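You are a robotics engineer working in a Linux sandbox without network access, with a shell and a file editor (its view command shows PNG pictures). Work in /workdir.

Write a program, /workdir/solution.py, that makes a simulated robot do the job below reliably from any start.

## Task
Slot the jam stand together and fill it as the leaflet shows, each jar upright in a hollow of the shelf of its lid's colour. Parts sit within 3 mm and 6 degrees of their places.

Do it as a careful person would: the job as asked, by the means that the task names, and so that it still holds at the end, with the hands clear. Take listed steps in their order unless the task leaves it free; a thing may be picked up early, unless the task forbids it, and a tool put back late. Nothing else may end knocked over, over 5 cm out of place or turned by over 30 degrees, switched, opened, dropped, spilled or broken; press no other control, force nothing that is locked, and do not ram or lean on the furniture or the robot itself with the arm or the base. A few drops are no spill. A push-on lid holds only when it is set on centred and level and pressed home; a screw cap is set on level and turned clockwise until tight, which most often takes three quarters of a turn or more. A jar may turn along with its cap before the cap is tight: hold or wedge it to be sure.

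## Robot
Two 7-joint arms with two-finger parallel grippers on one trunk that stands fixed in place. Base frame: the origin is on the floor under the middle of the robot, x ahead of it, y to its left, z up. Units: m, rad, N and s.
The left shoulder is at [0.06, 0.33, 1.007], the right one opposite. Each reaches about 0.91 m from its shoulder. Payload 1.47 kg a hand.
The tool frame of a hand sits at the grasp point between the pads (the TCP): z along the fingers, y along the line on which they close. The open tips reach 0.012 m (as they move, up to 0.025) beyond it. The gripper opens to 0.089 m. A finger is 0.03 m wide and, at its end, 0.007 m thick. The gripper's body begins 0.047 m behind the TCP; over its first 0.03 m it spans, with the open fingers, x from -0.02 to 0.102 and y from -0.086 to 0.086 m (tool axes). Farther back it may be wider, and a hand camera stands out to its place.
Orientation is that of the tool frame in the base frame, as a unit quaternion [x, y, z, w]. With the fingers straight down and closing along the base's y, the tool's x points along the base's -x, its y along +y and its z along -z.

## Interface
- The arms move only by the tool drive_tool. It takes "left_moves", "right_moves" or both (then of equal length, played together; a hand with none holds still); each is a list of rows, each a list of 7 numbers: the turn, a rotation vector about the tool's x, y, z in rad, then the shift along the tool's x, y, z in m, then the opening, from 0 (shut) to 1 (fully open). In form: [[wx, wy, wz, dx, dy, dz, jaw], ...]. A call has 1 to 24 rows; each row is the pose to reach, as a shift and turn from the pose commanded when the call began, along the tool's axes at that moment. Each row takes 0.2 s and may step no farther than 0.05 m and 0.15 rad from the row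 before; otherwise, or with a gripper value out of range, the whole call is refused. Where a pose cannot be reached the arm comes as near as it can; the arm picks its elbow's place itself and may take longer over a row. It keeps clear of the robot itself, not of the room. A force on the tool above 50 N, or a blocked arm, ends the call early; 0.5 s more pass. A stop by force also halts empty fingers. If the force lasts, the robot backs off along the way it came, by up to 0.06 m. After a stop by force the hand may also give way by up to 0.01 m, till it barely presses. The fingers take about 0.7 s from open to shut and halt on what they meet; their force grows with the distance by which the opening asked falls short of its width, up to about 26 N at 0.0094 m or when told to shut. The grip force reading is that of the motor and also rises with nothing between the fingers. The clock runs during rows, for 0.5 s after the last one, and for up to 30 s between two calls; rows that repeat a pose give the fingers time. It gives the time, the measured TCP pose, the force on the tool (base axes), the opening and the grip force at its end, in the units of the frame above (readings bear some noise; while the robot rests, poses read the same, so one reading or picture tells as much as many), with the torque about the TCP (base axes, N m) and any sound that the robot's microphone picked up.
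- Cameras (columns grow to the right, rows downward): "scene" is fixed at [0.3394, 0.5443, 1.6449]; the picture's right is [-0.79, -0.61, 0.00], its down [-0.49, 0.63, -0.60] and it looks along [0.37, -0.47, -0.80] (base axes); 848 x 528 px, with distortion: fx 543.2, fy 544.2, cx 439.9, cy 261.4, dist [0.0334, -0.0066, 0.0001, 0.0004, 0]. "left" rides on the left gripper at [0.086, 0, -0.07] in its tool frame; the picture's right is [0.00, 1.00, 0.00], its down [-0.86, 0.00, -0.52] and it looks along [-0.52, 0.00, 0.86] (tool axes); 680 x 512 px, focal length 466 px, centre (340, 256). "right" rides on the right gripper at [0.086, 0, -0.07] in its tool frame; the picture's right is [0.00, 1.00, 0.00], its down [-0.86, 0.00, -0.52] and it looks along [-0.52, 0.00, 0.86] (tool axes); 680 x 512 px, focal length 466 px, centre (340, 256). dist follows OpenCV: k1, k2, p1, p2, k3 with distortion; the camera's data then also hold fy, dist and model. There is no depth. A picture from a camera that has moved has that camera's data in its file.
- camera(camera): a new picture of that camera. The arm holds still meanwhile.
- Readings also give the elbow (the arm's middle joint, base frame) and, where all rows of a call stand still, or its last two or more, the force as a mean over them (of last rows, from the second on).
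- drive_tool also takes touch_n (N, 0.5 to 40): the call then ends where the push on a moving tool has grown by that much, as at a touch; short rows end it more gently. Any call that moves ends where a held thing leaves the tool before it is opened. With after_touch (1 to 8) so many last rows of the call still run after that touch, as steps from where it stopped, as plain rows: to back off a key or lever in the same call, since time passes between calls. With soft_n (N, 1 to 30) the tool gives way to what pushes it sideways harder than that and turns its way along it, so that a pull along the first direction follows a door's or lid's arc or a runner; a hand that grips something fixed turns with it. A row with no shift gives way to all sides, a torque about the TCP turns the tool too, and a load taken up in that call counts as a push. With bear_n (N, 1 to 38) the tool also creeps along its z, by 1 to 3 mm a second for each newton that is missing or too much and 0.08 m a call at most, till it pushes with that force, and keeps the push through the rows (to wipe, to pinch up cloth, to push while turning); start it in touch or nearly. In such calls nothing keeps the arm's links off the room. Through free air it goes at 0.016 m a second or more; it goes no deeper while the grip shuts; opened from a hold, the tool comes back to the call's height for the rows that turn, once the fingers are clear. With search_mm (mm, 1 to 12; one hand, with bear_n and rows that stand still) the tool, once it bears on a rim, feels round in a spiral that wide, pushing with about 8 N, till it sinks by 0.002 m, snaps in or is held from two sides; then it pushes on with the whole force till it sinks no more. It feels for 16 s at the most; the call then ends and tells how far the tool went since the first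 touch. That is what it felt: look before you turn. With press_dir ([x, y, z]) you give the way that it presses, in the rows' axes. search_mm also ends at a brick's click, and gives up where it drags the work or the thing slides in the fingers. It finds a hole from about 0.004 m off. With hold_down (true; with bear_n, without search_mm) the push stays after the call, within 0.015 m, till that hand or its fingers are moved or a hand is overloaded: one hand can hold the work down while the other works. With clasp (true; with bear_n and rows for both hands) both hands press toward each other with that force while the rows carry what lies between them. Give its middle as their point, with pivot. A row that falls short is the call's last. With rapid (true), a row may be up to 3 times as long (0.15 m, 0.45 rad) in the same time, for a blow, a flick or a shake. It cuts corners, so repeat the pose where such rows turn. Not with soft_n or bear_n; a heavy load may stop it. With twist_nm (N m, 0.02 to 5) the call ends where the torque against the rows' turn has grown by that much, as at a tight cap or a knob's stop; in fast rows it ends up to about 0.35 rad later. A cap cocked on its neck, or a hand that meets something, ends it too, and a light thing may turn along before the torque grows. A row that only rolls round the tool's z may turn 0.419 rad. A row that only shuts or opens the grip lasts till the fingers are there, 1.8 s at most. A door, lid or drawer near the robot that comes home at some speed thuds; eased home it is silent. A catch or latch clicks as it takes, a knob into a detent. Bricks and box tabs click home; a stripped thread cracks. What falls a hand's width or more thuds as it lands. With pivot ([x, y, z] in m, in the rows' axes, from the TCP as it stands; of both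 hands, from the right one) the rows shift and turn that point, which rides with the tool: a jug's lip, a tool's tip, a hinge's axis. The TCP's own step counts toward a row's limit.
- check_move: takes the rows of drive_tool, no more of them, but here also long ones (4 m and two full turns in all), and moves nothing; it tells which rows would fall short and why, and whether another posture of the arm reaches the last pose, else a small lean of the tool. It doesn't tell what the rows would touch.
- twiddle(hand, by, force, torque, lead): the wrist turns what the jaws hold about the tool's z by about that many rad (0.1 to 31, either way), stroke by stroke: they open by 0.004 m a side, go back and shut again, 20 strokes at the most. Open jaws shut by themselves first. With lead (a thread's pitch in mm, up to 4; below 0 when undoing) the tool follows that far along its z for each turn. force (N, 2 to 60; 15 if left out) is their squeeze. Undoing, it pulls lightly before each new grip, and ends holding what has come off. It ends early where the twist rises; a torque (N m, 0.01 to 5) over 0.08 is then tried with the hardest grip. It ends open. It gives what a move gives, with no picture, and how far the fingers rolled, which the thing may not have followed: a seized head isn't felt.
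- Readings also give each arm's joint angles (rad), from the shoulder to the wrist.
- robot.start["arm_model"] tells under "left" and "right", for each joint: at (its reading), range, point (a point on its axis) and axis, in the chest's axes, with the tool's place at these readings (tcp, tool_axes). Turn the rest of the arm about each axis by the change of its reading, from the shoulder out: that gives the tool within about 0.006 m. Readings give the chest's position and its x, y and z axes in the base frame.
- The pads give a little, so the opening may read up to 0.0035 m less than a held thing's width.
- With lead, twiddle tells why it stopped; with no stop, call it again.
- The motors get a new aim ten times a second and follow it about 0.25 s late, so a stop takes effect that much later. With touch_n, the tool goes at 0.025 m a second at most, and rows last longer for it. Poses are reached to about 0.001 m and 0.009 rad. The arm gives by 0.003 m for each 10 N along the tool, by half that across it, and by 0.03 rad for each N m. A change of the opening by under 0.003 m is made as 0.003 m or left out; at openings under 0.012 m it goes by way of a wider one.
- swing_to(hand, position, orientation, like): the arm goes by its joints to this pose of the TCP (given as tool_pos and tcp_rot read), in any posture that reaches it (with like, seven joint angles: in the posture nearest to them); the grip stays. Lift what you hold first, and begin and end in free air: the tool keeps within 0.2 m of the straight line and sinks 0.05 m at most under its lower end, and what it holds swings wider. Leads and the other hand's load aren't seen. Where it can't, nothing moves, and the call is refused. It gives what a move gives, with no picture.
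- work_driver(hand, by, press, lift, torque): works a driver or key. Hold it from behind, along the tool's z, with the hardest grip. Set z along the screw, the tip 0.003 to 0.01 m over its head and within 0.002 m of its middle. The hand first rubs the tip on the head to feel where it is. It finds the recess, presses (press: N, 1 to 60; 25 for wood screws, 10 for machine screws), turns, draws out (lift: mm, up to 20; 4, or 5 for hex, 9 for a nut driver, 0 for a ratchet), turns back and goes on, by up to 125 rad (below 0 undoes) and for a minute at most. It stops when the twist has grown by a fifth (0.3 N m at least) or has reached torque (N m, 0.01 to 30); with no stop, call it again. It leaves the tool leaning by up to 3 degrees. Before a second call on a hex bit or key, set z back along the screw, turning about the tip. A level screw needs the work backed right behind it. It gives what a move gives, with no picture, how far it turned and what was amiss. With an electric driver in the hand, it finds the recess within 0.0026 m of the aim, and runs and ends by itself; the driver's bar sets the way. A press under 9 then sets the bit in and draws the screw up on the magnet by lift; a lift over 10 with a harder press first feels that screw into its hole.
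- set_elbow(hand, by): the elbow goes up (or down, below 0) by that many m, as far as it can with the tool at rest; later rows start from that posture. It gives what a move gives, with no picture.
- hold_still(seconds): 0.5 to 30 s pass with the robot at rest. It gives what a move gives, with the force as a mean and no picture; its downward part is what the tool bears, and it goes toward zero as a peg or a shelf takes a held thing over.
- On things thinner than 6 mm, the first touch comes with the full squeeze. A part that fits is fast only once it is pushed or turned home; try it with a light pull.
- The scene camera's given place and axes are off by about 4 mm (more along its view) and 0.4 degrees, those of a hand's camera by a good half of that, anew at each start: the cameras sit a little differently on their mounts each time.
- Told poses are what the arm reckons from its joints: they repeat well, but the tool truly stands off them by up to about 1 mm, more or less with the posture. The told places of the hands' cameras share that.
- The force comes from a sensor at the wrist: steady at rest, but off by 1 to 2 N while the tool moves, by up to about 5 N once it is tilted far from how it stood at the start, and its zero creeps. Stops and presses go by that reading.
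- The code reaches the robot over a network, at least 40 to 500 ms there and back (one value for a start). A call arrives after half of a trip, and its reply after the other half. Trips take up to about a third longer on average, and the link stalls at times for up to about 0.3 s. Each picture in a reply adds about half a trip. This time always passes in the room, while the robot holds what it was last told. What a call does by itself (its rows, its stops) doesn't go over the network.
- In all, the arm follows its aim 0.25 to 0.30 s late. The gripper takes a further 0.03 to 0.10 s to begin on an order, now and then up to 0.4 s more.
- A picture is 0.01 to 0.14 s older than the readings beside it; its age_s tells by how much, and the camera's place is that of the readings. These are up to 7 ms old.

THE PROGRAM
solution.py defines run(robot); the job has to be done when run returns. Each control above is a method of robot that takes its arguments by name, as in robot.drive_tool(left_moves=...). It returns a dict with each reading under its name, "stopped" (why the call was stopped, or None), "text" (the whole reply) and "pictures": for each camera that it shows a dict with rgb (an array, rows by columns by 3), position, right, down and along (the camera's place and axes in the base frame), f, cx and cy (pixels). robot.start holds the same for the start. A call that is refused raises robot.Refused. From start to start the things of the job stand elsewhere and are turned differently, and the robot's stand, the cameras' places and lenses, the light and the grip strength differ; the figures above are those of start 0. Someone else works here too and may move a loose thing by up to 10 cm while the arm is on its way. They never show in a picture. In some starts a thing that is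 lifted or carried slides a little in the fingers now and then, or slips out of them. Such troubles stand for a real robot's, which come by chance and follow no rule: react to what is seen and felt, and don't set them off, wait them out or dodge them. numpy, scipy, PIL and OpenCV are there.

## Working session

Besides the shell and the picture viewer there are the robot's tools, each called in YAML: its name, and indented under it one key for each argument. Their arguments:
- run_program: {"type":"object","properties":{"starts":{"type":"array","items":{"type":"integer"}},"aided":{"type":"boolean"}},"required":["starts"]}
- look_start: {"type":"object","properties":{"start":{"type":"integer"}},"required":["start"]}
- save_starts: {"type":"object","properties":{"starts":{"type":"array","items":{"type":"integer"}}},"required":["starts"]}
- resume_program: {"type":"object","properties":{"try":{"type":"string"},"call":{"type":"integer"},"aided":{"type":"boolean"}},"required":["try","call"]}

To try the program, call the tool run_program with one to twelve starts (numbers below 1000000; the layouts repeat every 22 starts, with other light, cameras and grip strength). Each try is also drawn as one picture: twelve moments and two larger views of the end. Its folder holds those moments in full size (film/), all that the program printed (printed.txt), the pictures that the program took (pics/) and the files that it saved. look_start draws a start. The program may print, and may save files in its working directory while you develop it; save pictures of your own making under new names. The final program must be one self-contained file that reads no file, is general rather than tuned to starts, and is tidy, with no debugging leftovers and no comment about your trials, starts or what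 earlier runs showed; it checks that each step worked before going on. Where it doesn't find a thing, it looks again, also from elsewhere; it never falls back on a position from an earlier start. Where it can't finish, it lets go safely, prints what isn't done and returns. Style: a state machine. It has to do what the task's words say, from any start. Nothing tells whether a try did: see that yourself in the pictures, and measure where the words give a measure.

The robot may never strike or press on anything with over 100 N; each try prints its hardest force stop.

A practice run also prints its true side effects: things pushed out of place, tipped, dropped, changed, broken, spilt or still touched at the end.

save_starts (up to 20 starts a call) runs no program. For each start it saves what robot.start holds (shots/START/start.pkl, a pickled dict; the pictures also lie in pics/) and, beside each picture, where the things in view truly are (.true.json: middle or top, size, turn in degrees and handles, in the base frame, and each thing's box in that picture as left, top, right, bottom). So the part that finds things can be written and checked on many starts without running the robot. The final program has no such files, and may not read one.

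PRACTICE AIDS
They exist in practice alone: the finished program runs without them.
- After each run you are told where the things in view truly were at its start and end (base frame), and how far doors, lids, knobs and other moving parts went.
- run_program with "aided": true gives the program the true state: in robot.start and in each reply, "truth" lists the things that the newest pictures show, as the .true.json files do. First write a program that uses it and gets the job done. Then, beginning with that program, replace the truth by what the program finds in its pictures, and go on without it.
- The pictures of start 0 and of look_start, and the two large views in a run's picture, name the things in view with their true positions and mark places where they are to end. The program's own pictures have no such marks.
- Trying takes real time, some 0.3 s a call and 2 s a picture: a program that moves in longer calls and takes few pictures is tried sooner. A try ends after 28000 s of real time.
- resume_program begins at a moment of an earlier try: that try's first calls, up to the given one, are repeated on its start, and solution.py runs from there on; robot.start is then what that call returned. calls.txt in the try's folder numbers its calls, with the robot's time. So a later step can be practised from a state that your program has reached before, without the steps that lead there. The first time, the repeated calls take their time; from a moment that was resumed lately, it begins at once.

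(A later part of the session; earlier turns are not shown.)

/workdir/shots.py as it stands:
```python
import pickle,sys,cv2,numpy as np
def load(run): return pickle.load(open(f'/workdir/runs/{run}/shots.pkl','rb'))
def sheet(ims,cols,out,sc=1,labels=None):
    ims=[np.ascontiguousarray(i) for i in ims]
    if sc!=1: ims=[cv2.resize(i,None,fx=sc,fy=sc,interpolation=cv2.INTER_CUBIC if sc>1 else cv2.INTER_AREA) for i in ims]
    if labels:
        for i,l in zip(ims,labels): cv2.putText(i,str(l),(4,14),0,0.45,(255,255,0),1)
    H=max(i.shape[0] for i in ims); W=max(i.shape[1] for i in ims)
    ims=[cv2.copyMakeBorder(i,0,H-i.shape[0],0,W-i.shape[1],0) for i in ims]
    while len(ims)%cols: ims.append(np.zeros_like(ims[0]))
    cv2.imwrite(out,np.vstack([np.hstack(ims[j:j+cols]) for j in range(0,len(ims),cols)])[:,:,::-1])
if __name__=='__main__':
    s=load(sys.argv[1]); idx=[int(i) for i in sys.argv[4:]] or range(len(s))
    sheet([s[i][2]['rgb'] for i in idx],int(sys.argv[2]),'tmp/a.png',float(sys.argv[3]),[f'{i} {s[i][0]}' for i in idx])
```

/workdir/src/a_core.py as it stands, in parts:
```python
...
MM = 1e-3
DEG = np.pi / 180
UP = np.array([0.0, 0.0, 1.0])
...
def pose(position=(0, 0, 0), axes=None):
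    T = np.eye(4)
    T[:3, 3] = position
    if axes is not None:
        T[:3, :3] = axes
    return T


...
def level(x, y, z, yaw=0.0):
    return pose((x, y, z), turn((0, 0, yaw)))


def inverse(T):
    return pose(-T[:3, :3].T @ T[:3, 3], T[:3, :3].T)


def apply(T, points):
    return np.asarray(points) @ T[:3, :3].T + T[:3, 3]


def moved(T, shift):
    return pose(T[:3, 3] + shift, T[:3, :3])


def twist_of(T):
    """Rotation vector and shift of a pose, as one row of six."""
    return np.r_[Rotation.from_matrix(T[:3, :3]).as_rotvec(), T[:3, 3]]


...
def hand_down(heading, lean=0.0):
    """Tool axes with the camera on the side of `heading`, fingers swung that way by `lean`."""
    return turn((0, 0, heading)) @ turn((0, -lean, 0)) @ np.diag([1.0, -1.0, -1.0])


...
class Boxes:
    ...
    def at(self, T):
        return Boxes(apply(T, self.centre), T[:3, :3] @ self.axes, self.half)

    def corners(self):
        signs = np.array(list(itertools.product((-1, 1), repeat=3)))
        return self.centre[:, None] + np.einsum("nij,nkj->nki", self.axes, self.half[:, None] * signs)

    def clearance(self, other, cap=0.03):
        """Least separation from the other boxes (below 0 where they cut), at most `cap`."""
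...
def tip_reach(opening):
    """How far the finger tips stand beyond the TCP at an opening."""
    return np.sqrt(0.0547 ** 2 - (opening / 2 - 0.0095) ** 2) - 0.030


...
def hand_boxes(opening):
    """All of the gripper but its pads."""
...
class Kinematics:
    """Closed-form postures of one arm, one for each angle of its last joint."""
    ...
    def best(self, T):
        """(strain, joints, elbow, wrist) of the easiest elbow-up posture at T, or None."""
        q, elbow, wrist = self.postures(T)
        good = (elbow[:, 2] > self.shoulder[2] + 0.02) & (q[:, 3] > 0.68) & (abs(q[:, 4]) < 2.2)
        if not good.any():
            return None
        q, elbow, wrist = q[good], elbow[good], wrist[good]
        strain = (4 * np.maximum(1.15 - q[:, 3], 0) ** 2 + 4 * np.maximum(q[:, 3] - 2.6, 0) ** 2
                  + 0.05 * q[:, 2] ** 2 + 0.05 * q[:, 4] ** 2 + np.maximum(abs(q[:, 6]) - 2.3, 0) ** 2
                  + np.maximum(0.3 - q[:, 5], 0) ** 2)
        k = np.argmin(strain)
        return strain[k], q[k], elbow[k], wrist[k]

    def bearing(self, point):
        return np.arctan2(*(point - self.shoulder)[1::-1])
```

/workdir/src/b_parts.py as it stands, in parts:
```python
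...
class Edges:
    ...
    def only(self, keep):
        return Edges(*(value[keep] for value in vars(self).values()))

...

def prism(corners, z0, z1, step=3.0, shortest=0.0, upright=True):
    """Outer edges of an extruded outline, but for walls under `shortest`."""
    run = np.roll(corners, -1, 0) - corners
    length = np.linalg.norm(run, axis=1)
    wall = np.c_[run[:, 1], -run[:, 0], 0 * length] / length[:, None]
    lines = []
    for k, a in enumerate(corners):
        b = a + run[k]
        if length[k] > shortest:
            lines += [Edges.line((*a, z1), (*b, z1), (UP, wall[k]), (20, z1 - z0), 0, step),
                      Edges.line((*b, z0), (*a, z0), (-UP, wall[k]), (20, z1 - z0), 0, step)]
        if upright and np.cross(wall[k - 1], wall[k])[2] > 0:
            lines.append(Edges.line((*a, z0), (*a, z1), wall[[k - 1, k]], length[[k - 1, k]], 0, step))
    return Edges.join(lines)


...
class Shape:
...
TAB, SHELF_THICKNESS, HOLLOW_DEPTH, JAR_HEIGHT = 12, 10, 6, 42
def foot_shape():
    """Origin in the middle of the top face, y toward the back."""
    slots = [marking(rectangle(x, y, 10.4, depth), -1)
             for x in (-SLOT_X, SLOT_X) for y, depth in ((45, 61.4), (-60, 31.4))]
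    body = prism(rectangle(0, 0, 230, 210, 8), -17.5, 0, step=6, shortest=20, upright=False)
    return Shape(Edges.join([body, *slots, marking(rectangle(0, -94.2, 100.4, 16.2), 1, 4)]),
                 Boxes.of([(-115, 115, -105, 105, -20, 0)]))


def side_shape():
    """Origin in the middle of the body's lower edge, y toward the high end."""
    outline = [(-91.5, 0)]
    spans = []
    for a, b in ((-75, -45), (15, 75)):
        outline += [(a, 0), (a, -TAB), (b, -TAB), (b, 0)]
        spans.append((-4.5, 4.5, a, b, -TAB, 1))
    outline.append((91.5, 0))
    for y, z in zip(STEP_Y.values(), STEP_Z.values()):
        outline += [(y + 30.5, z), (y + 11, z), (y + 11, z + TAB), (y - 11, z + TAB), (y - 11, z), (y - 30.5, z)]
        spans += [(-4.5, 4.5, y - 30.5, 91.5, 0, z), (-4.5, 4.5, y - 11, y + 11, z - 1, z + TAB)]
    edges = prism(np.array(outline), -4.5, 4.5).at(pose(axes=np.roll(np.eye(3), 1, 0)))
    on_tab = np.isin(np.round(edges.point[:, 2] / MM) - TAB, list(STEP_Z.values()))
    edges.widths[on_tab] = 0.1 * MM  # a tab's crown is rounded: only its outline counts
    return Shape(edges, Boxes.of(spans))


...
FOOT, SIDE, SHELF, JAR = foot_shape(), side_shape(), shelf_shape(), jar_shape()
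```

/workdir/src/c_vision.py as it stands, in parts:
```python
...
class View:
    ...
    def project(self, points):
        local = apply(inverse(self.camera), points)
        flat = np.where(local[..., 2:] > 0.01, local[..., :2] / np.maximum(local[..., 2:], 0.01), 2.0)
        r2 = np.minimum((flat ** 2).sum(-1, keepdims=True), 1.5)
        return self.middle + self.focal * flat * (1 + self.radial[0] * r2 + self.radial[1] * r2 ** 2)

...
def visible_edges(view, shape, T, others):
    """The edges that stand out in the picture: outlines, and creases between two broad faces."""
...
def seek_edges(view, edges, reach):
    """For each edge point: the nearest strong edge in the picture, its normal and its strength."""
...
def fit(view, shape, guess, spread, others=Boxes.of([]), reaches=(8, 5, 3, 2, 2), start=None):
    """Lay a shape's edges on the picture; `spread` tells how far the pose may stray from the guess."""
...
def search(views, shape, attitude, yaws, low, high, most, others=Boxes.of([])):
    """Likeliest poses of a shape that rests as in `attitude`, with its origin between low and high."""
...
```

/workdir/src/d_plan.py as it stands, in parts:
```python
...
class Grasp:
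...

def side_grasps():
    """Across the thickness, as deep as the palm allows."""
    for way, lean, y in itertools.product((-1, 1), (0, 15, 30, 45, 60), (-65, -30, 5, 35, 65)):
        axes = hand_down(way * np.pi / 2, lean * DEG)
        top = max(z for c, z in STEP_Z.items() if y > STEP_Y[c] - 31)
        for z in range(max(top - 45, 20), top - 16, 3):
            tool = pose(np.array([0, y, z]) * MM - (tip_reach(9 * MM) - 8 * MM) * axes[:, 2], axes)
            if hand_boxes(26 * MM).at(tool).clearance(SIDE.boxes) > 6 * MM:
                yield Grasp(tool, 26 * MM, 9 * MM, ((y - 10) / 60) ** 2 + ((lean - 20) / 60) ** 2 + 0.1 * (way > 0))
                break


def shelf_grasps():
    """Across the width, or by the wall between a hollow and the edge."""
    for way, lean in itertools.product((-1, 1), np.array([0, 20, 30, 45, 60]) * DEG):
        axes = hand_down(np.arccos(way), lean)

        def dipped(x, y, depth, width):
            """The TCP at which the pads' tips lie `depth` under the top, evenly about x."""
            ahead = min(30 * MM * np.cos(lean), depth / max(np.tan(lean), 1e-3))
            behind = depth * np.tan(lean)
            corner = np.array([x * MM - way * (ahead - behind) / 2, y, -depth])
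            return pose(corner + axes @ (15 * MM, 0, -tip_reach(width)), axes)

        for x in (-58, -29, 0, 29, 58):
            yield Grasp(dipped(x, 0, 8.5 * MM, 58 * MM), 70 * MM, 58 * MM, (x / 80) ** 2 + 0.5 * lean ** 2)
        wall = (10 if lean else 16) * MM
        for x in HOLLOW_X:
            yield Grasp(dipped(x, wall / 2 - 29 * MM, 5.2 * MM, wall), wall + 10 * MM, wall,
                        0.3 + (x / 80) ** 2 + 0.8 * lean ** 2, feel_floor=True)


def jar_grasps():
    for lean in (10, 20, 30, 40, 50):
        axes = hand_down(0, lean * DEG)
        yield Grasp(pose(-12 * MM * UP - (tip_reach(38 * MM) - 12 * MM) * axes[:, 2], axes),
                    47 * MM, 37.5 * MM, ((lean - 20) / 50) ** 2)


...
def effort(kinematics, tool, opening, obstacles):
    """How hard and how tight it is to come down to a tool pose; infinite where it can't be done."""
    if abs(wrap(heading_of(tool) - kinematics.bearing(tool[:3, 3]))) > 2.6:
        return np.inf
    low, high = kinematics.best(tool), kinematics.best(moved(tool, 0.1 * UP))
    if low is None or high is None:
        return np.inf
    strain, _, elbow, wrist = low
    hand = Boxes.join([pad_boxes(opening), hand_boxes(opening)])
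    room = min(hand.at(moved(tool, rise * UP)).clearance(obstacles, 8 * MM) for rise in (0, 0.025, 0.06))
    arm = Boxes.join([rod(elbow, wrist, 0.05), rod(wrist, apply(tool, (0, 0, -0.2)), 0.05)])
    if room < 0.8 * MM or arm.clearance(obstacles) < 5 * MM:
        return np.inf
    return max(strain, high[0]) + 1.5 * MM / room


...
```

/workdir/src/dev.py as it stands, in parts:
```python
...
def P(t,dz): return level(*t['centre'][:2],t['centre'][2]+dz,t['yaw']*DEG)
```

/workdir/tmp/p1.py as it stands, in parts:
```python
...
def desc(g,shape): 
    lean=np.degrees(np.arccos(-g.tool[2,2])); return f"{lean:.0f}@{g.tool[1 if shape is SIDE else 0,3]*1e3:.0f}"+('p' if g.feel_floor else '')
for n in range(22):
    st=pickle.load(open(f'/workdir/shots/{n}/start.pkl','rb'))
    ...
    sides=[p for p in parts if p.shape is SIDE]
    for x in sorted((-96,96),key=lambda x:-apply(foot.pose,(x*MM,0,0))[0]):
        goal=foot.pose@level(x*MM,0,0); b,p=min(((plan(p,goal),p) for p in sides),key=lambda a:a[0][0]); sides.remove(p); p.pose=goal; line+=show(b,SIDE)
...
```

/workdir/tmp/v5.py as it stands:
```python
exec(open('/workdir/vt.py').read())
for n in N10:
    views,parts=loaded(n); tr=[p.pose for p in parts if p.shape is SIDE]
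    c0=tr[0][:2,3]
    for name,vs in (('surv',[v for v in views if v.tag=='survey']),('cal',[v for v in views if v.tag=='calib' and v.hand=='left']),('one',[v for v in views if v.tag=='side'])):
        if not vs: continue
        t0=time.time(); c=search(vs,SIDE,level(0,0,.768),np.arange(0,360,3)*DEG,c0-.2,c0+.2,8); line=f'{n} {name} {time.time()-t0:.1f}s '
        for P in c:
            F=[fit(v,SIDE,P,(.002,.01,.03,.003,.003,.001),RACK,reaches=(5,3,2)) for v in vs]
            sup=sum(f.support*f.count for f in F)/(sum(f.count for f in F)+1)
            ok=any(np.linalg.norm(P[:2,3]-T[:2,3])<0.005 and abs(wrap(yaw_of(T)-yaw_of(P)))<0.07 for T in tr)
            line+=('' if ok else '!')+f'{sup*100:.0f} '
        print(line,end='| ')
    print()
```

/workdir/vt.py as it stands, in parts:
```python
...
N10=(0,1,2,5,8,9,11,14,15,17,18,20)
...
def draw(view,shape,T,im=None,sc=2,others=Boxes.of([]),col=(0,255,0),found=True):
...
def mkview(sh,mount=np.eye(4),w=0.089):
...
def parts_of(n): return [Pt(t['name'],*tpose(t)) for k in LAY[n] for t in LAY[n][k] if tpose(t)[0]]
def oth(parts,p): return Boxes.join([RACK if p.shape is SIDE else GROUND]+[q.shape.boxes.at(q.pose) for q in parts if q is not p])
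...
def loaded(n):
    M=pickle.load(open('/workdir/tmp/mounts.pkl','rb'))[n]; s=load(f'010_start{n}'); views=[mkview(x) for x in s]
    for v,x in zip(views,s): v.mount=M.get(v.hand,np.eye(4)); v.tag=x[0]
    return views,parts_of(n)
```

```bash
cd /workdir && python3 - <<'E'
p='src/a_core.py'; s=open(p).read()
s=s.replace("good = (elbow[:, 2] > self.shoulder[2] + 0.02) & (q[:, 3] > 0.68) & (abs(q[:, 4]) < 2.2)","good = (elbow[:, 2] > (self.shoulder[2] + wrist[:, 2]) / 2 + 0.03) & (q[:, 3] > 0.68) & (abs(q[:, 4]) < 2.2)")
open(p,'w').write(s)
p='src/d_plan.py'; s=open(p).read()
i=s.index('def side_grasps'); j=s.index('def shelf_grasps')
s=s[:i]+'''def side_grasps():
    """Across the thickness, best deep down and near the middle."""
    for way, lean, y, depth in itertools.product((-1, 1), (0, 15, 30, 45, 60), (-60, -25, 8, 35, 60), (20, 30, 40)):
        axes = hand_down(way * np.pi / 2, lean * DEG)
        z = max(z for colour, z in STEP_Z.items() if y > STEP_Y[colour] - 31) - depth
        tool = pose(np.array([0, y, z + 8]) * MM - (tip_reach(9 * MM) - 8 * MM) * axes[:, 2], axes)
        if z > 15 and hand_boxes(20 * MM).at(tool).clearance(SIDE.boxes) > 5 * MM:
            cost = ((y - 10) / 60) ** 2 + ((lean - 20) / 60) ** 2 + (40 - depth) / 60 + 0.1 * (way > 0)
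            yield Grasp(tool, 20 * MM, 9 * MM, cost)


'''+s[j:]
open(p,'w').write(s)
E
python3 tmp/p1.py; python3 -c "
import pickle; st=pickle.load(open('/workdir/shots/0/start.pkl','rb')); print(st['arm_model']['left']['range'])"
```

```text
{'side': 99, 'shelf': 80, 'jar': 5}
0 R60@-74:3.6 R45@-4:0.7 | L30@2:0.6 L30@-2p:1.2 L45@-7p:1.4 | R50@-9:2.6  2s
1 R30@27:0.7 R15@4:0.5 | L0@0:0.4 L0@0p:0.7 L0@0p:0.8 | R10@-2:0.9  4s
2 R15@31:0.7 R15@4:0.5 | R0@0:0.4 L0@0p:1.0 R20@-0p:0.9 | R10@-2:1.3  4s
3 R30@27:0.7 R15@4:0.5 | R30@2:0.6 L0@0p:0.7 L0@0p:0.7 | R20@-4:0.8  3s
4 R15@31:0.7 R15@4:0.5 | L20@3:0.5 L0@0p:0.7 L0@0p:0.7 | R10@-2:0.9  4s
5 NONE L15@4:0.5 | L30@-2:0.7 L20@0p:0.8 L20@0p:0.8 | R10@-2:0.9  3s
6 L30@27:0.7 L15@4:0.5 | L20@-3:0.5 L0@0p:0.7 L0@0p:0.7 | R10@-2:0.9  3s
7 R30@27:0.8 L15@4:0.5 | L20@3:0.5 L0@0p:0.7 L0@0p:0.7 | R10@-2:1.2  3s
8 NONE R15@4:0.5 | L0@0:0.4 L20@-0p:0.9 L30@-60p:1.7 | R20@-4:2.1  3s
9 L30@27:0.7 L45@-4:0.8 | R60@-64:2.6 L45@-7p:1.6 L20@-0p:0.8 | R30@-6:1.6  2s
10 R30@27:0.7 R15@4:0.5 | R30@31:0.7 L45@-65p:2.0 L30@-2p:1.0 | R10@-2:0.8  3s
11 R30@27:0.7 R15@4:0.5 | R20@3:0.5 L30@2p:1.0 L20@0p:0.8 | R10@-2:1.0  3s
12 R30@-33:1.0 L15@4:0.5 | L0@0:0.4 L20@-0p:0.8 L20@-0p:0.8 | R10@-2:1.0  3s
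13 L30@27:0.7 L15@4:0.5 | L20@-3:0.5 L0@0p:0.7 L0@0p:0.7 | R20@-4:1.2  3s
14 R30@27:0.7 R15@4:0.5 | R30@-2:0.6 L20@-0p:0.8 L0@0p:0.7 | R10@-2:0.9  3s
15 R30@27:0.7 R15@4:0.5 | R20@3:0.4 NONE (L45@62:1.4 R20@-0p:0.8 ) R30@-2p:1.2 | R10@-2:0.9  3s
16 R30@27:0.7 L15@4:0.5 | L20@3:0.6 L0@0p:0.7 L0@0p:0.7 | R10@-2:0.9  3s
17 R30@27:0.7 L15@4:0.5 | L20@-3:0.5 L0@0p:0.7 L0@0p:0.7 | R10@-2:1.0  3s
18 R30@27:0.7 R15@4:0.5 | R20@3:0.4 R45@-65p:1.7 R30@-2p:0.9 | R10@-2:0.9  2s
19 R30@27:0.7 L15@4:0.5 | R30@2:0.6 L20@0p:0.8 L0@0p:0.7 | R10@-2:1.0  3s
20 R30@27:0.7 R15@4:0.5 | R30@2p:1.4 L45@-65p:2.6 R45@-7p:1.2 | R20@-4:1.0  2s
21 L30@27:0.7 R30@-0:0.6 | R30@31:0.7 L30@-2p:1.0 L20@-0p:0.8 | R10@-2:0.9  2s
[[-3.05433, 3.05433], [-2.02458, 2.05949], [-3.05433, 3.05433], [-0.05236, 3.15905], [-3.05433, 3.05433], [-1.65806, 3.10669], [-3.05433, 3.05433]]
```

```bash
cd /workdir && python3 - <<'E'
p='src/d_plan.py'; s=open(p).read()
i=s.index('def shelf_grasps'); j=s.index('def jar_grasps')
s=s[:i]+'''def dipped(x, y, depth, width, heading, lean):
    """The TCP at which the pads dip `depth` under a top face, evenly about x, y (millimetres)."""
    axes = hand_down(heading, lean)
    ahead = min(30 * np.cos(lean), depth / max(np.tan(lean), 1e-3))
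    behind = depth * np.tan(lean)
    corner = apply(level(x, y, -depth, heading), ((behind - ahead) / 2, 0, 0)) * MM
    return pose(corner + axes @ (15 * MM, 0, -tip_reach(width * MM)), axes)


def shelf_grasps():
    """Across the width, by the wall in front of a hollow, or by the bridge between two hollows."""
    for heading, lean in itertools.product((0, np.pi), np.array([0, 20, 30, 45]) * DEG):
        for x in (-58, -29, 0, 29, 58):
            yield Grasp(dipped(x, 0, 8.5, 58, heading, lean), 70 * MM, 58 * MM, (x / 70) ** 2 + 0.5 * lean ** 2)
        wall, bridge = (10, 20) if lean else (16, 32)
        pinches = [(x, wall / 2 - 29, wall, heading) for x in HOLLOW_X]
        pinches += [(x, 0, bridge, heading + np.pi / 2) for x in (-29, 29)]
        for x, y, width, way in pinches:
            yield Grasp(dipped(x, y, 5.2, width, way, lean), (width + 12) * MM, width * MM,
                        0.3 + (x / 70) ** 2 + 0.8 * lean ** 2, feel_floor=True)


'''+s[j:]
open(p,'w').write(s)
s=open('tmp/p1.py').read()
s=s.replace("key=lambda x:-apply(","key=lambda x:apply(").replace("('p' if g.feel_floor else '')","(('p' if g.width<.018 else 'b') if g.feel_floor else '')")
open('tmp/p1.py','w').write(s)
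E
python3 tmp/p1.py
```

```text
{'side': 99, 'shelf': 80, 'jar': 5}
0 R30@-33:1.0 R60@-74:3.5 | L30@-2:0.6 L30@-2p:1.2 L45@-7p:1.4 | R50@-9:2.6  2s
1 R30@27:0.7 R15@4:0.5 | L0@0:0.4 L0@0p:0.7 L0@0p:0.8 | R10@-2:0.9  4s
2 R15@31:0.7 R15@4:0.5 | R0@0:0.4 L0@-29b:0.9 R20@-0p:0.9 | R10@-2:1.3  5s
3 R30@27:0.7 R15@4:0.5 | R30@-2:0.6 L0@0p:0.7 L0@0p:0.7 | R20@-4:0.8  3s
4 R30@27:0.7 R15@4:0.5 | L20@-3:0.5 L0@0p:0.7 L0@0p:0.7 | R10@-2:0.9  4s
5 L30@27:0.7 NONE | L30@-2:0.7 L20@0p:0.8 L20@0p:0.8 | R10@-2:0.9  3s
6 R30@27:0.7 L15@4:0.6 | L20@-3:0.5 L0@0p:0.7 L0@0p:0.7 | R10@-2:0.9  4s
7 L15@31:0.7 L15@4:0.5 | L20@-3:0.5 L0@0p:0.7 L0@0p:0.7 | R10@-2:1.2  3s
8 R30@27:0.7 NONE | L0@0:0.4 L20@-0p:0.9 L20@29b:1.0 | R20@-4:2.1  3s
9 L30@-33:0.9 L15@4:0.5 | L45@-29b:1.4 L20@-29b:1.1 L20@-0p:0.8 | R30@-6:1.6  2s
10 R30@27:0.7 R15@4:0.5 | R30@-2:0.7 L45@-29b:1.6 L30@-2p:1.0 | R10@-2:0.8  3s
11 L30@27:0.7 R15@4:0.5 | R20@-3:0.5 L30@2p:1.0 L20@0p:0.8 | R10@-2:1.0  3s
12 R30@27:0.7 R30@-0:0.7 | L0@0:0.4 L20@-0p:0.8 L20@-0p:0.8 | R10@-2:1.0  3s
13 L30@27:0.7 L30@-0:0.6 | L20@-3:0.5 L0@0p:0.7 L0@0p:0.7 | R20@-4:1.2  3s
14 R30@27:0.7 L15@4:0.5 | R30@-2:0.6 L20@-0p:0.8 L0@0p:0.7 | R10@-2:0.9  3s
15 R15@31:0.7 R15@4:0.5 | R20@-3:0.4 R45@-29b:1.8 R30@-29b:1.1 | R10@-2:0.9  3s
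16 R30@27:0.7 L30@-0:0.6 | L20@-3:0.6 L0@0p:0.7 L0@0p:0.7 | R10@-2:0.9  3s
17 R30@27:0.7 L15@4:0.5 | L20@3:0.5 L0@0p:0.7 L0@0p:0.7 | R10@-2:1.0  4s
18 R15@31:0.7 R15@4:0.5 | R20@-3:0.4 R45@-29b:1.6 R30@-2p:0.9 | R10@-2:0.9  3s
19 L30@27:0.7 R15@4:0.5 | R30@-2:0.6 L20@0p:0.8 L0@0p:0.7 | R10@-2:1.0  3s
20 R30@27:0.7 R15@4:0.5 | R20@-29b:0.9 L45@-29b:1.8 R30@-29b:1.2 | R20@-4:1.0  3s
21 R30@27:0.7 L15@4:0.5 | R30@-31:0.7 L20@29b:1.0 L20@-0p:0.8 | R10@-2:0.9  3s
```

```bash
cd /workdir && sed -i 's/kinematics.best(moved(tool, 0.1 \* UP))/kinematics.best(moved(tool, 0.025 * UP))/' src/d_plan.py && sed -i 's/for n in range(22)/for n in ([int(a) for a in sys.argv[1:]] or range(22))/' tmp/p1.py && python3 tmp/p1.py 0 5 8 9 12 15 20; cat > tmp/p2.py <<'E'
exec(open('/workdir/vt.py').read())
for n in (0,5,8):
    st=pickle.load(open(f'/workdir/shots/{n}/start.pkl','rb'))
    K={h:Kinematics(st['arm_model'][h],np.array(st['chest position'])) for h in ('left','right')}
    parts=parts_of(n); foot=[p for p in parts if p.shape is FOOT][0]; sides=[p for p in parts if p.shape is SIDE]
    goal=max((foot.pose@level(x*MM,0,0) for x in (-96,96)),key=lambda T:T[0,3])
    def margin(k,T):
        b=k.bearing(T[:3,3]); u=np.array([np.cos(b),np.sin(b),0])
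        for d in range(80,-81,-2):
            if k.best(moved(T,u*d*MM+0.025*UP)): return d
        return -99
    for h in K:
        for way in (-1,1):
            for y in (-60,8,60):
                print(n,h,way,y,[(l,[margin(K[h],P@pose((0,y*MM,0.05),hand_down(way*np.pi/2,l*DEG))) for P in (sides[0].pose,sides[1].pose,goal)]) for l in (0,15,30,45)]) if way>0 else 0
        print(n,h,'tab',[(l,[margin(K[h],P@pose((0,0,0.09),hand_down(hd,l*DEG))) for P in (sides[0].pose,sides[1].pose,goal)]) for l in (15,30,45,60) for hd in ([0] if n!=5 else [np.pi])])
E
python3 tmp/p2.py
```

```text
{'side': 99, 'shelf': 80, 'jar': 5}
0 R30@-33:0.9 R60@-74:3.5 | L30@-2:0.6 L30@-2p:1.0 L45@-7p:1.4 | R40@-8:2.0  2s
5 L30@27:0.7 NONE | L30@-2:0.6 L20@0p:0.8 L20@0p:0.8 | R10@-2:0.9  2s
8 R30@27:0.7 NONE | L0@0:0.4 L20@-0p:0.8 L20@29b:1.0 | R10@-2:1.1  3s
9 L30@-33:0.9 L15@4:0.5 | L30@29b:1.3 L20@-29b:1.0 L0@0p:0.7 | R30@-6:1.4  2s
12 R30@27:0.7 R30@-0:0.6 | L0@0:0.4 L0@0p:0.7 L20@-0p:0.8 | R10@-2:1.0  3s
15 R15@31:0.7 R15@4:0.5 | R20@-3:0.4 R45@-29b:1.8 R20@-29b:1.1 | R10@-2:0.9  3s
20 R30@27:0.7 R15@4:0.5 | R20@-29b:0.9 L45@29b:1.6 L30@-2p:1.1 | R10@-2:0.9  3s
0 left 1 -60 [(0, [80, 80, -99]), (15, [80, 80, -99]), (30, [80, 80, -99]), (45, [80, 80, -99])]
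0 left 1 8 [(0, [28, 22, -99]), (15, [80, 80, -99]), (30, [80, 80, -99]), (45, [80, 80, -99])]
0 left 1 60 [(0, [-24, -30, -99]), (15, [40, 34, -99]), (30, [80, 80, -99]), (45, [80, 80, -99])]
0 left tab [(15, [34, 32, -99]), (30, [36, 38, -58]), (45, [34, 40, -18]), (60, [28, 36, 4])]
0 right 1 -60 [(0, [-68, -34, -70]), (15, [-26, 8, -42]), (30, [10, 46, -20]), (45, [34, 72, -6])]
0 right 1 8 [(0, [-99, -99, -99]), (15, [-68, -36, -70]), (30, [-32, 2, -44]), (45, [-4, 32, -26])]
0 right 1 60 [(0, [-99, -99, -99]), (15, [-99, -74, -99]), (30, [-64, -32, -66]), (45, [-36, -2, -46])]
0 right tab [(15, [-99, -99, -48]), (30, [-99, -99, 2]), (45, [-99, -99, 40]), (60, [-99, -99, 62])]
5 left 1 -60 [(0, [78, 62, -99]), (15, [80, 80, -99]), (30, [80, 80, -78]), (45, [80, 80, -72])]
5 left 1 8 [(0, [12, -2, -99]), (15, [74, 58, -99]), (30, [80, 80, -99]), (45, [80, 80, -80])]
5 left 1 60 [(0, [-38, -52, -99]), (15, [24, 10, -99]), (30, [76, 62, -99]), (45, [80, 80, -99])]
5 left tab [(15, [-8, -26, -72]), (30, [-30, -52, -18]), (45, [-54, -78, 20]), (60, [-76, -99, 44])]
5 right 1 -60 [(0, [-14, 14, -32]), (15, [36, 66, -70]), (30, [78, 80, -99]), (45, [80, 80, -99])]
5 right 1 8 [(0, [-66, -42, 4]), (15, [-16, 12, -30]), (30, [28, 58, -66]), (45, [60, 80, -99])]
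5 right 1 60 [(0, [-99, -99, 26]), (15, [-56, -30, -4]), (30, [-12, 16, -34]), (45, [22, 50, -66])]
5 right tab [(15, [-28, -4, 50]), (30, [6, 26, 80]), (45, [32, 50, 80]), (60, [46, 64, 80])]
8 left 1 -60 [(0, [80, 80, -99]), (15, [80, 80, -99]), (30, [80, 80, -99]), (45, [80, 80, -99])]
8 left 1 8 [(0, [80, 80, -44]), (15, [80, 80, -99]), (30, [80, 80, -99]), (45, [80, 80, -99])]
8 left 1 60 [(0, [80, 64, -8]), (15, [80, 80, -54]), (30, [80, 80, -99]), (45, [80, 80, -99])]
8 left tab [(15, [80, 80, -10]), (30, [80, 80, 30]), (45, [80, 80, 60]), (60, [80, 80, 80])]
8 right 1 -60 [(0, [10, 40, -30]), (15, [58, 80, -30]), (30, [80, 80, -34]), (45, [80, 80, -42])]
8 right 1 8 [(0, [-42, -16, -36]), (15, [8, 36, -30]), (30, [50, 80, -28]), (45, [80, 80, -30])]
8 right 1 60 [(0, [-99, -58, -44]), (15, [-32, -4, -34]), (30, [12, 40, -28]), (45, [44, 74, -26])]
8 right tab [(15, [-99, -56, 24]), (30, [-99, -99, 80]), (45, [-99, -99, 80]), (60, [-99, -99, 80])]
```

```bash
cd /workdir && python3 - <<'E'
p='src/d_plan.py'; s=open(p).read()
s=s.replace('''    """Across the thickness, best deep down and near the middle."""''','''    """Across the thickness, best deep down and near the middle; else by the ends of the middle tab."""''')
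s=s.replace('''            yield Grasp(tool, 20 * MM, 9 * MM, cost)
''','''            yield Grasp(tool, 20 * MM, 9 * MM, cost)
    for heading, lean in itertools.product((0, np.pi), np.array([15, 30, 45]) * DEG):
        axes = hand_down(heading, lean)
        tips = (STEP_Z["orange"] + 1.2 + 4.5 * np.tan(lean)) * MM * UP
        yield Grasp(pose(tips - tip_reach(22 * MM) * axes[:, 2], axes), 30 * MM, 22 * MM, 0.8 + lean ** 2)
''')
open(p,'w').write(s)
s=open('tmp/p1.py').read()
s=s.replace("else '')","else 't' if g.width==.022 else '')",1)
open('tmp/p1.py','w').write(s)
E
python3 tmp/p1.py 0 5 8 12
```

```text
{'side': 105, 'shelf': 80, 'jar': 5}
0 R30@-33:0.9 R60@-74:3.5 | L30@-2:0.6 L30@-2p:1.0 L45@-7p:1.4 | R40@-8:2.0  2s
5 L30@27:0.7 R30@-0t:1.5 | L30@-2:0.6 L20@0p:0.8 L20@0p:0.8 | R10@-2:0.9  3s
8 R30@27:0.7 L30@0t:1.5 | L0@0:0.4 L20@-0p:0.8 L20@29b:1.0 | R10@-2:1.1  3s
12 R30@27:0.7 R30@-0:0.6 | L0@0:0.4 L0@0p:0.7 L20@-0p:0.8 | R10@-2:1.0  3s
```

```bash
cd /workdir
cat > tmp/v6.py <<'E'
exec(open('/workdir/vt.py').read())
s=load('009_start4'); print([x[0] for x in s]); ims=[];lab=[]
for i,x in enumerate(s):
    if x[0] in('grip','held','above','in'):
        v=mkview(x); G=pose(np.array([0,5,50])*MM,hand_down(-np.pi/2,20*DEG))
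        best=None
        for way in (-1,1):
          for dz in (0,5,10):
            G=pose(np.array([0,5,50+dz])*MM,hand_down(way*np.pi/2,20*DEG))
            f=fit(v,SIDE,v.tool@inverse(G),(.1,.01,.01,.003,.01,.01),reaches=(20,14,8,5,3,2,2))
            if best is None or f.support>best.support: best=f
        f=best
        if f.count: print(i,x[0],v.hand,f.count,round(f.support,2),'held',twist_of(inverse(f.pose)@v.tool)[3:]*1e3,'tilt',f.pose[2,:2]*1e3,'sd',np.sqrt(np.diag(np.linalg.inv(f.information)))*1e3)
        ims.append(draw(v,SIDE,f.pose,sc=1)); lab.append(f'{i} {x[0]}')
sheet(ims[:8],4,'/workdir/tmp/a.png',0.7,lab)
E
python3 tmp/v6.py
```

```text
['hover', 'at', 'grip', 'held', 'above', 'face', 'above18', 'in', 'left', 'hover', 'at', 'grip', 'held', 'above', 'above18', 'in', 'left']
2 grip left 37 0.41 held [ 1.97  2.52 58.33] tilt [-12.47  31.48] sd [13.92 22.01  8.71  1.75  1.33  0.5 ]
3 held left 37 0.8 held [ 0.92  4.97 56.81] tilt [ -1.5 -43.5] sd [13.18  5.63  2.86  0.52  1.28  0.65]
4 above left 39 0.68 held [ 0.99  5.98 61.98] tilt [  0.26 -66.08] sd [7.44 7.3  3.32 0.65 0.77 0.35]
7 in left 39 0.68 held [ 0.75  5.98 61.97] tilt [ -6.24 -66.9 ] sd [7.62 6.79 3.02 0.62 0.79 0.36]
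11 grip left 39 0.47 held [ 0.65  8.53 63.69] tilt [ -3.81 -35.18] sd [40.09  8.46  3.49  0.75  3.23  2.43]
12 held left 37 0.59 held [ 0.81  4.25 58.69] tilt [2.59 0.03] sd [9.17 5.56 2.51 0.51 0.87 0.49]
13 above left 39 0.66 held [ 0.71  5.79 62.4 ] tilt [ -0.14 -67.86] sd [7.93 7.24 3.26 0.65 0.82 0.38]
15 in left 37 0.58 held [ 1.17  5.9  56.6 ] tilt [ 12.74 -84.27] sd [ 6.33 12.06  5.67  0.97  0.62  0.32]
```

View /workdir/tmp/a.png

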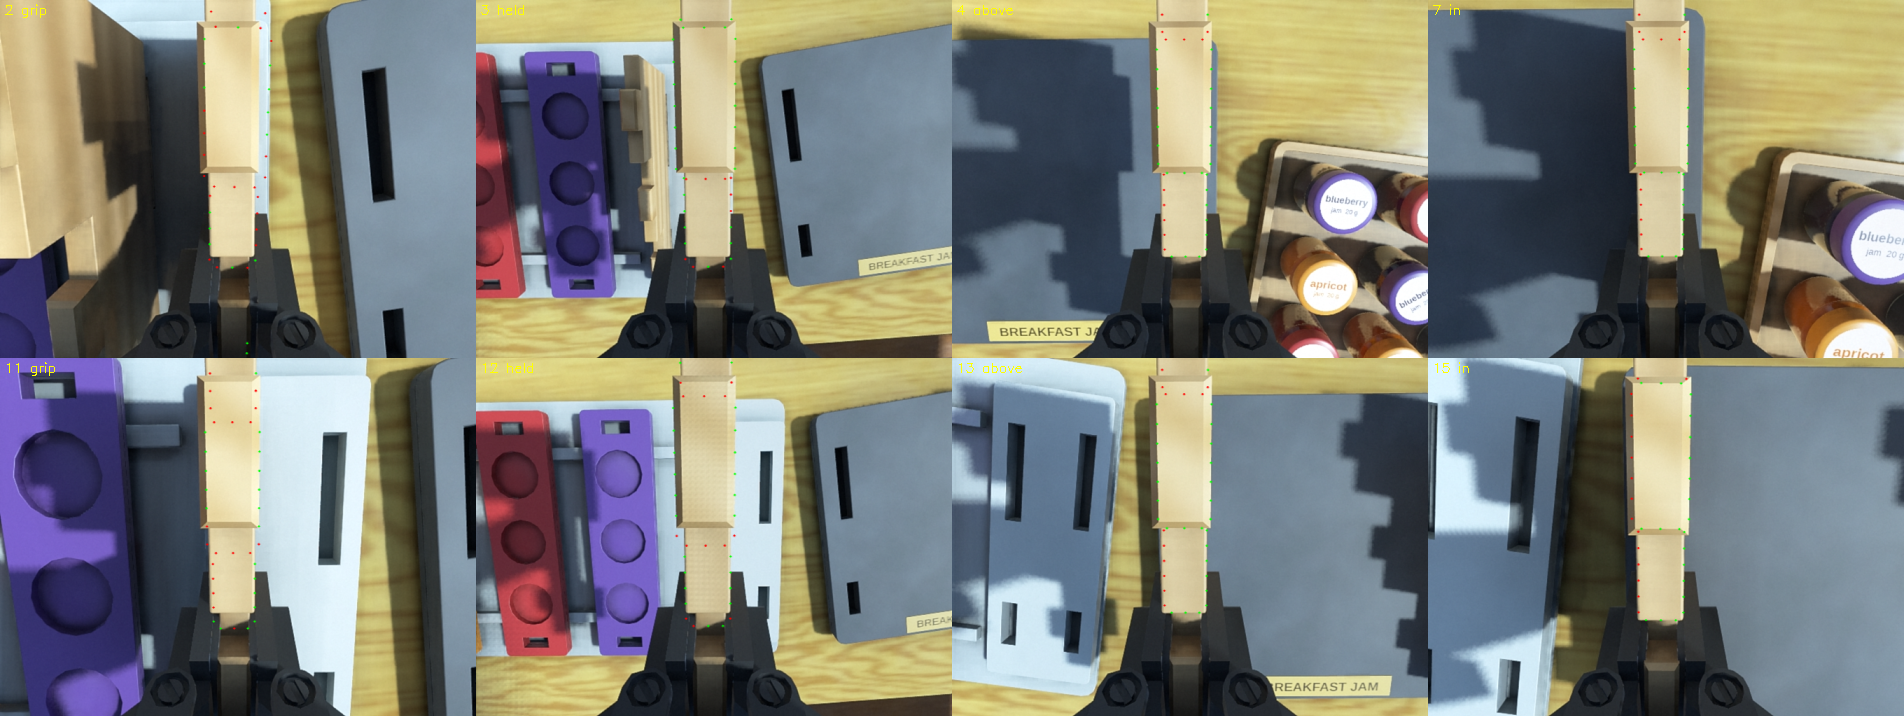

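```bash
cd /workdir && cat > tmp/v7.py <<'E'
exec(open('/workdir/vt.py').read())
s=load('009_start4'); ims=[]
a=s[5][2]['rgb']; b=s[0][2]['rgb']; c=s[3][2]['rgb']
s3=load('003_start4'); print(type(s3),[ (type(x), list(x)[:8] if isinstance(x,dict) else len(x)) for x in (s3 if isinstance(s3,list) else s3.values())][:2])
sheet([a,cv2.resize(c[40:296,160:500],None,fx=2,fy=2,interpolation=cv2.INTER_CUBIC),s[1][2]['rgb'],s[8][2]['rgb']],2,'/workdir/tmp/a.png',1.3)
E
python3 tmp/v7.py
```

```text
<class 'list'> [(<class 'dict'>, ['stopped', 'text', 'taken', 'truth', 'pictures']), (<class 'dict'>, ['stopped', 'text', 'taken', 'truth', 'pictures'])]
```

View /workdir/tmp/a.png

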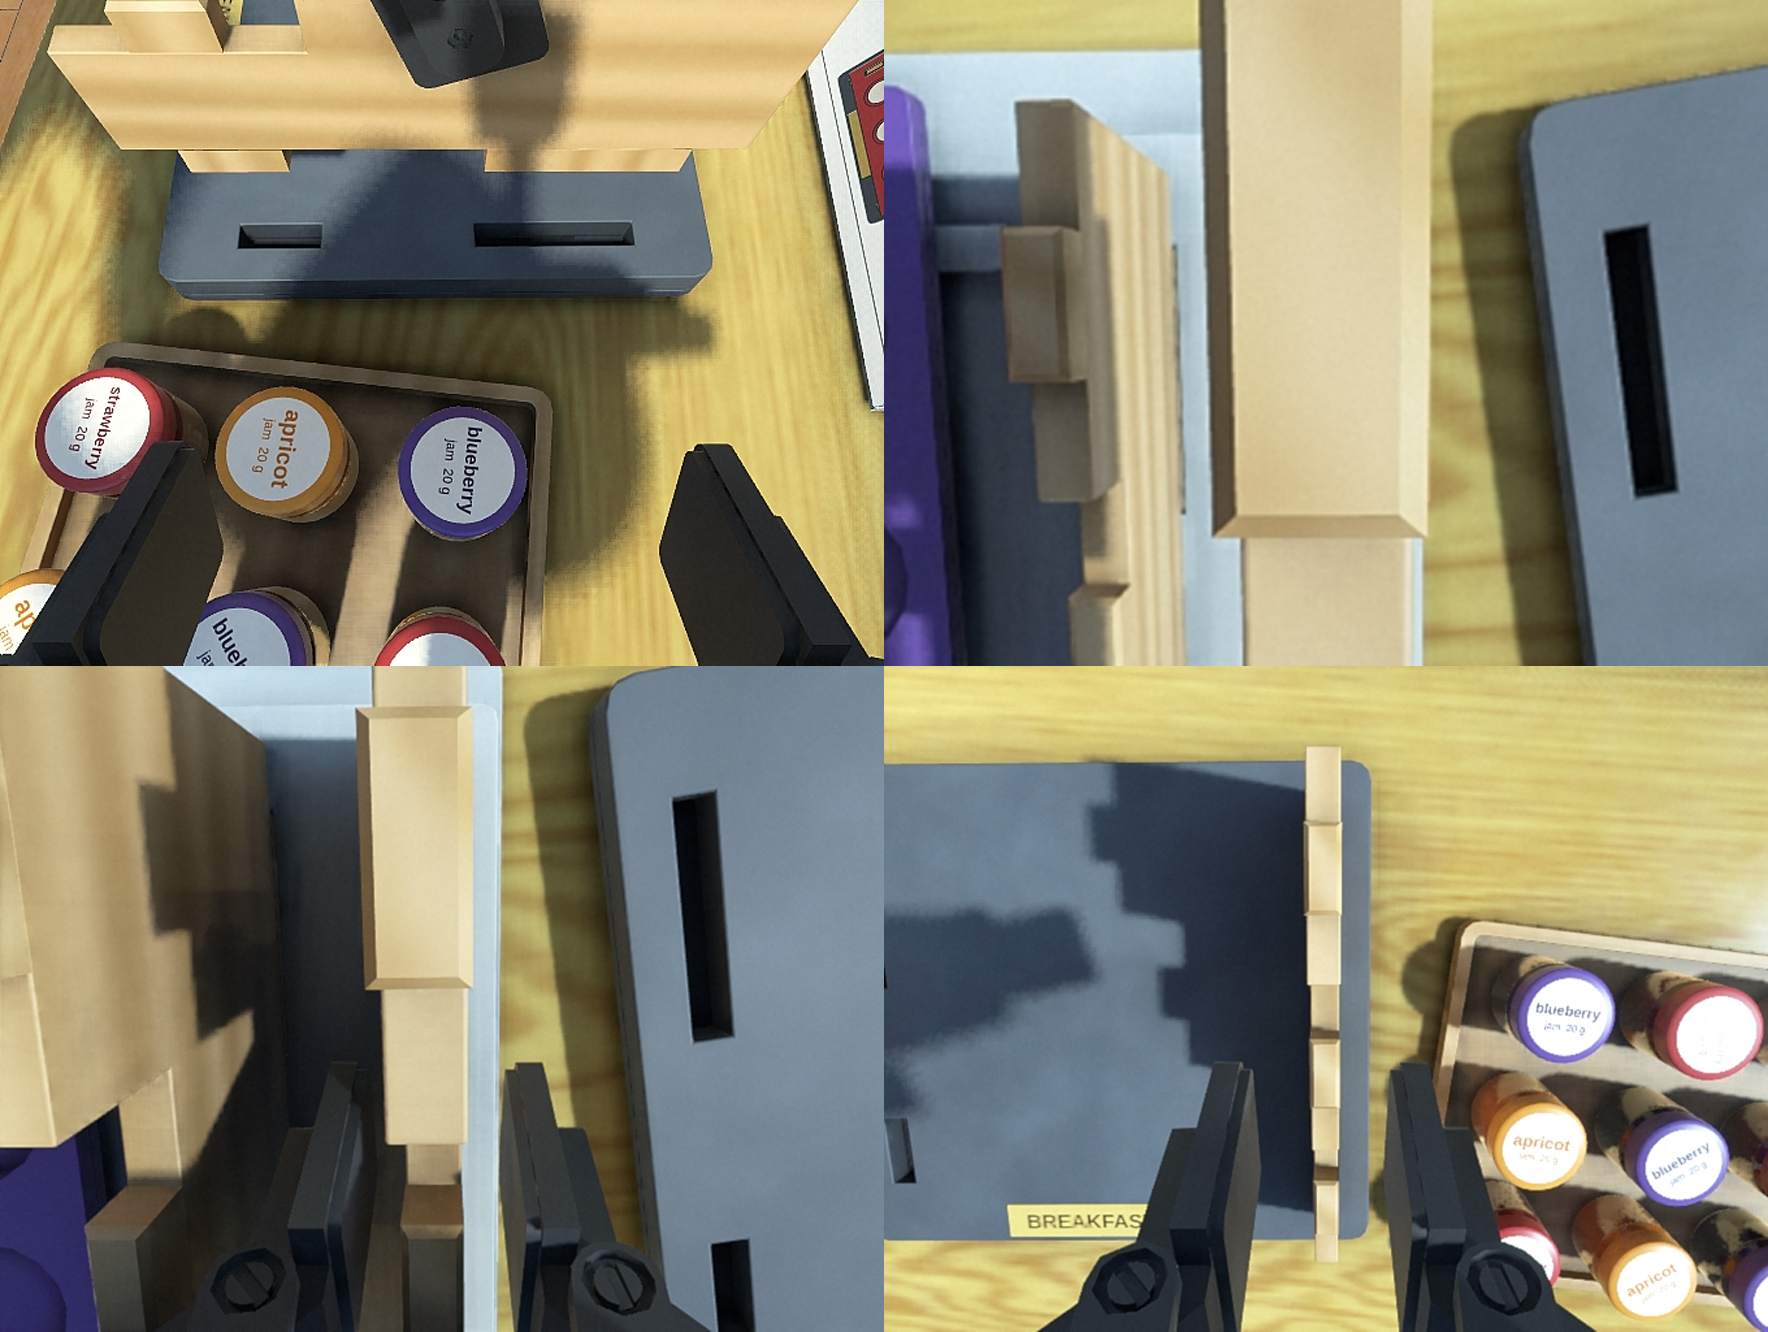

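```bash
cd /workdir && cat > tmp/v8.py <<'E'
exec(open('/workdir/vt.py').read())
from collections import defaultdict
G=defaultdict(list)
z=np.round(SIDE.edges.point[:,2]*1e3); tab=np.isin(z,(49,77,105))&(abs(SIDE.edges.along[:,2])<.5)
BODY=Shape(SIDE.edges.only(~tab),SIDE.boxes); TABS=Shape(SIDE.edges.only(tab),SIDE.boxes); TABS.edges.widths[:]=0.02
for n in N10:
    views,parts=loaded(n)
    for v in views:
        if v.tag in('survey','scene'): continue
        for p in parts:
            if p.shape is not SIDE: continue
            o=oth(parts,p); f=fit(v,BODY,p.pose,(.001,.004,.1,.01,.01,.0003),o,reaches=(6,4,2,2))
            if f.support<0.75 or f.count<80: continue
            e=visible_edges(v,TABS,f.pose,o)
            if not len(e.point): continue
            w=e.at(f.pose); fo,no,st=seek_edges(v,w,4)
            d=((fo-v.project(w.point))*no).sum(1)*np.linalg.norm(w.point-v.eye,axis=1)/466*1e3
            for al,wn,wp,dd,ss in zip(e.along,w.normals,w.point,d,st):
                sight=v.eye-wp; face=wn@sight; kind='crease' if face.min()>0 else 'sil'
                if face[0]<0: dd=-dd
                wall=np.argmin(wn[:,2]); phi=np.degrees(np.arctan2(face[wall],sight[2]))
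                if kind=='crease' and wall==1: dd=-dd
                G['xyz'[np.argmax(abs(al))],int(np.floor(phi/8))*8].append(dd)
for k in sorted(G): print(k,len(G[k]),np.percentile(G[k],[25,50,75]))
E
python3 tmp/v8.py
```

```text
('x', -48) 13 [-0.21  0.13  0.26]
('x', -40) 18 [0.24 0.28 0.35]
('x', -32) 78 [0.02 0.19 0.56]
('x', -24) 163 [0.05 0.33 0.77]
('x', -16) 235 [0.02 0.32 0.73]
('x', -8) 462 [-0.09  0.04  0.8 ]
('x', 8) 311 [-1.25  0.25  0.54]
('x', 16) 66 [-1.67  0.06  0.21]
('x', 24) 30 [0.4  0.47 0.56]
('x', 40) 11 [0.28 0.33 0.44]
('y', -40) 112 [0.53 0.72 0.83]
('y', -32) 551 [0.04 0.14 0.23]
('y', -24) 679 [0.1  0.18 0.24]
('y', -16) 224 [-0.03  0.11  0.19]
('y', -8) 420 [-0.01  0.15  0.94]
('y', 8) 455 [-1.36 -1.3  -1.21]
('y', 16) 653 [-1.6  -1.45 -1.36]
('y', 24) 413 [-1.83 -1.74 -1.64]
('y', 32) 113 [0.29 0.61 0.89]
('y', 40) 3 [1.01 1.13 1.14]
```

```bash
cd /workdir && python3 - <<'E'
p='src/b_parts.py'; s=open(p).read()
s=s.replace("        outline += [(y + 30.5, z), (y + 11, z), (y + 11, z + TAB), (y - 11, z + TAB), (y - 11, z), (y - 30.5, z)]\n","        a, b = y + 10.8, y - 10.8\n        outline += [(y + 30.5, z), (a, z), (a, z + TAB), (b, z + TAB), (b, z), (y - 30.5, z)]\n")
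s=s.replace("def prism(corners, z0, z1, step=3.0, shortest=0.0, upright=True):\n    \"\"\"Outer edges of an extruded outline, but for walls under `shortest`.\"\"\"","def prism(corners, z0, z1, step=3.0, rounded=False):\n    \"\"\"Outer edges of an extruded outline; with `rounded`, all but those of its bevelled corners.\"\"\"")
s=s.replace("if length[k] > shortest:","if not rounded or length[k] > 20:").replace("if upright and np.cross","if not rounded and np.cross").replace("length[[k - 1, k]], 0, step))","length[[k - 1, k]], 0, step / 2))")
s=s.replace("shortest=20, upright=False","rounded=True")
s=s.replace("    edges.widths[on_tab] = 0.1 * MM  # a tab's crown is rounded: only its outline counts\n","    edges.point[on_tab, 0] *= 8.6 / 9\n    edges.widths[on_tab] = 0.1 * MM  # a tab's crown tapers: only its outline counts\n")
open(p,'w').write(s)
E
sed -i 's/for dz in (0,5,10)/for dz in (-3,0,2,5,8,10)/' tmp/v6.py; python3 tmp/v6.py; python3 tmp/v5.py | cut -c1-170
```

```text
['hover', 'at', 'grip', 'held', 'above', 'face', 'above18', 'in', 'left', 'hover', 'at', 'grip', 'held', 'above', 'above18', 'in', 'left']
2 grip left 44 0.65 held [-0.49  7.11 47.31] tilt [  2.09 -44.43] sd [7.4  6.1  2.77 0.56 0.69 0.27]
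3 held left 48 0.62 held [ 1.54  7.48 55.3 ] tilt [  -7.09 -125.74] sd [ 6.46 10.74  4.83  0.86  0.65  0.38]
4 above left 44 0.76 held [ 1.26  2.61 60.75] tilt [-1.45  1.42] sd [4.33 6.8  3.03 0.59 0.43 0.19]
7 in left 44 0.73 held [ 1.14  2.55 60.73] tilt [-13.28   1.88] sd [4.81 7.01 3.06 0.62 0.47 0.2 ]
11 grip left 48 0.61 held [ 1.4   7.93 54.  ] tilt [  -7.67 -142.31] sd [6.35 8.31 3.83 0.7  0.64 0.38]
12 held left 44 0.47 held [ 0.05  3.2  49.01] tilt [-1.04 35.26] sd [4.14 6.51 2.94 0.59 0.41 0.18]
13 above left 52 0.62 held [ 1.37 15.71 67.55] tilt [ 5.61 73.39] sd [3.98 6.32 2.21 0.67 0.36 0.26]
15 in left 49 0.65 held [ 1.5   5.18 56.81] tilt [  4.42 -66.51] sd [4.38 9.66 4.05 0.81 0.43 0.2 ]
0 surv 0.6s 86 84 !29 !33 | 0 cal 0.5s 91 82 !34 !29 !29 !29 !25 !39 | 0 one 0.2s 82 !59 !49 !59 !46 !24 !40 86 | 
1 surv 0.5s 82 81 !63 !51 !30 !38 | 1 cal 0.4s 90 82 !29 !26 !37 !29 !31 !32 | 1 one 0.2s 79 !55 !29 !65 !55 !50 !24 !47 | 
2 surv 0.5s 85 !44 !40 !38 !45 !44 !44 !57 | 2 cal 0.4s 85 86 !29 !29 !40 !36 !29 !30 | 2 one 0.2s 79 77 !48 !55 !49 !67 !23 !49 | 
5 surv 0.5s 84 78 !31 | 5 cal 0.4s 86 79 !32 !35 !25 !29 !27 !35 | 5 one 0.2s 85 !62 81 !49 !42 !38 !49 !49 | 
8 surv 0.5s 83 88 !56 !43 !42 !40 !52 | 8 cal 0.5s 93 87 !41 !35 !42 !28 !42 !23 | 8 one 0.2s 82 !61 !48 !51 86 !48 !49 !49 | 
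9 surv 0.6s 80 88 !51 !55 !33 | 9 cal 0.5s 87 91 !37 !34 !35 !34 !41 !34 | 9 one 0.2s 81 85 !52 !52 !53 !47 !28 !43 | 
11 surv 0.6s 89 88 | 11 cal 0.4s 93 87 !34 !24 !34 !31 !32 !30 | 11 one 0.2s 88 !68 !54 86 !51 !49 !51 !25 | 
14 surv 0.6s 87 87 !45 !48 !48 | 14 cal 0.4s 94 85 !44 !42 !40 !36 !32 !39 | 14 one 0.2s 83 !58 !54 !58 !51 !44 !59 !27 | 
15 surv 0.6s 88 84 | 15 cal 0.5s 90 89 !33 !35 !34 !32 !36 !37 | 
17 surv 0.6s 88 87 !35 | 17 cal 0.5s 89 89 !39 !34 !27 !34 !33 !29 | 17 one 0.2s 88 86 !65 !51 !56 !52 !28 !27 | 
18 surv 0.6s 84 80 | 18 cal 0.5s 87 79 !28 !24 !25 !45 !41 !22 | 
20 surv 0.6s 86 86 !41 !37 | 20 cal 0.5s 86 89 !37 !37 !31 !30 !37 !30 | 20 one 0.2s 80 91 !55 !49 !33 !28 !47 !30 | 
```

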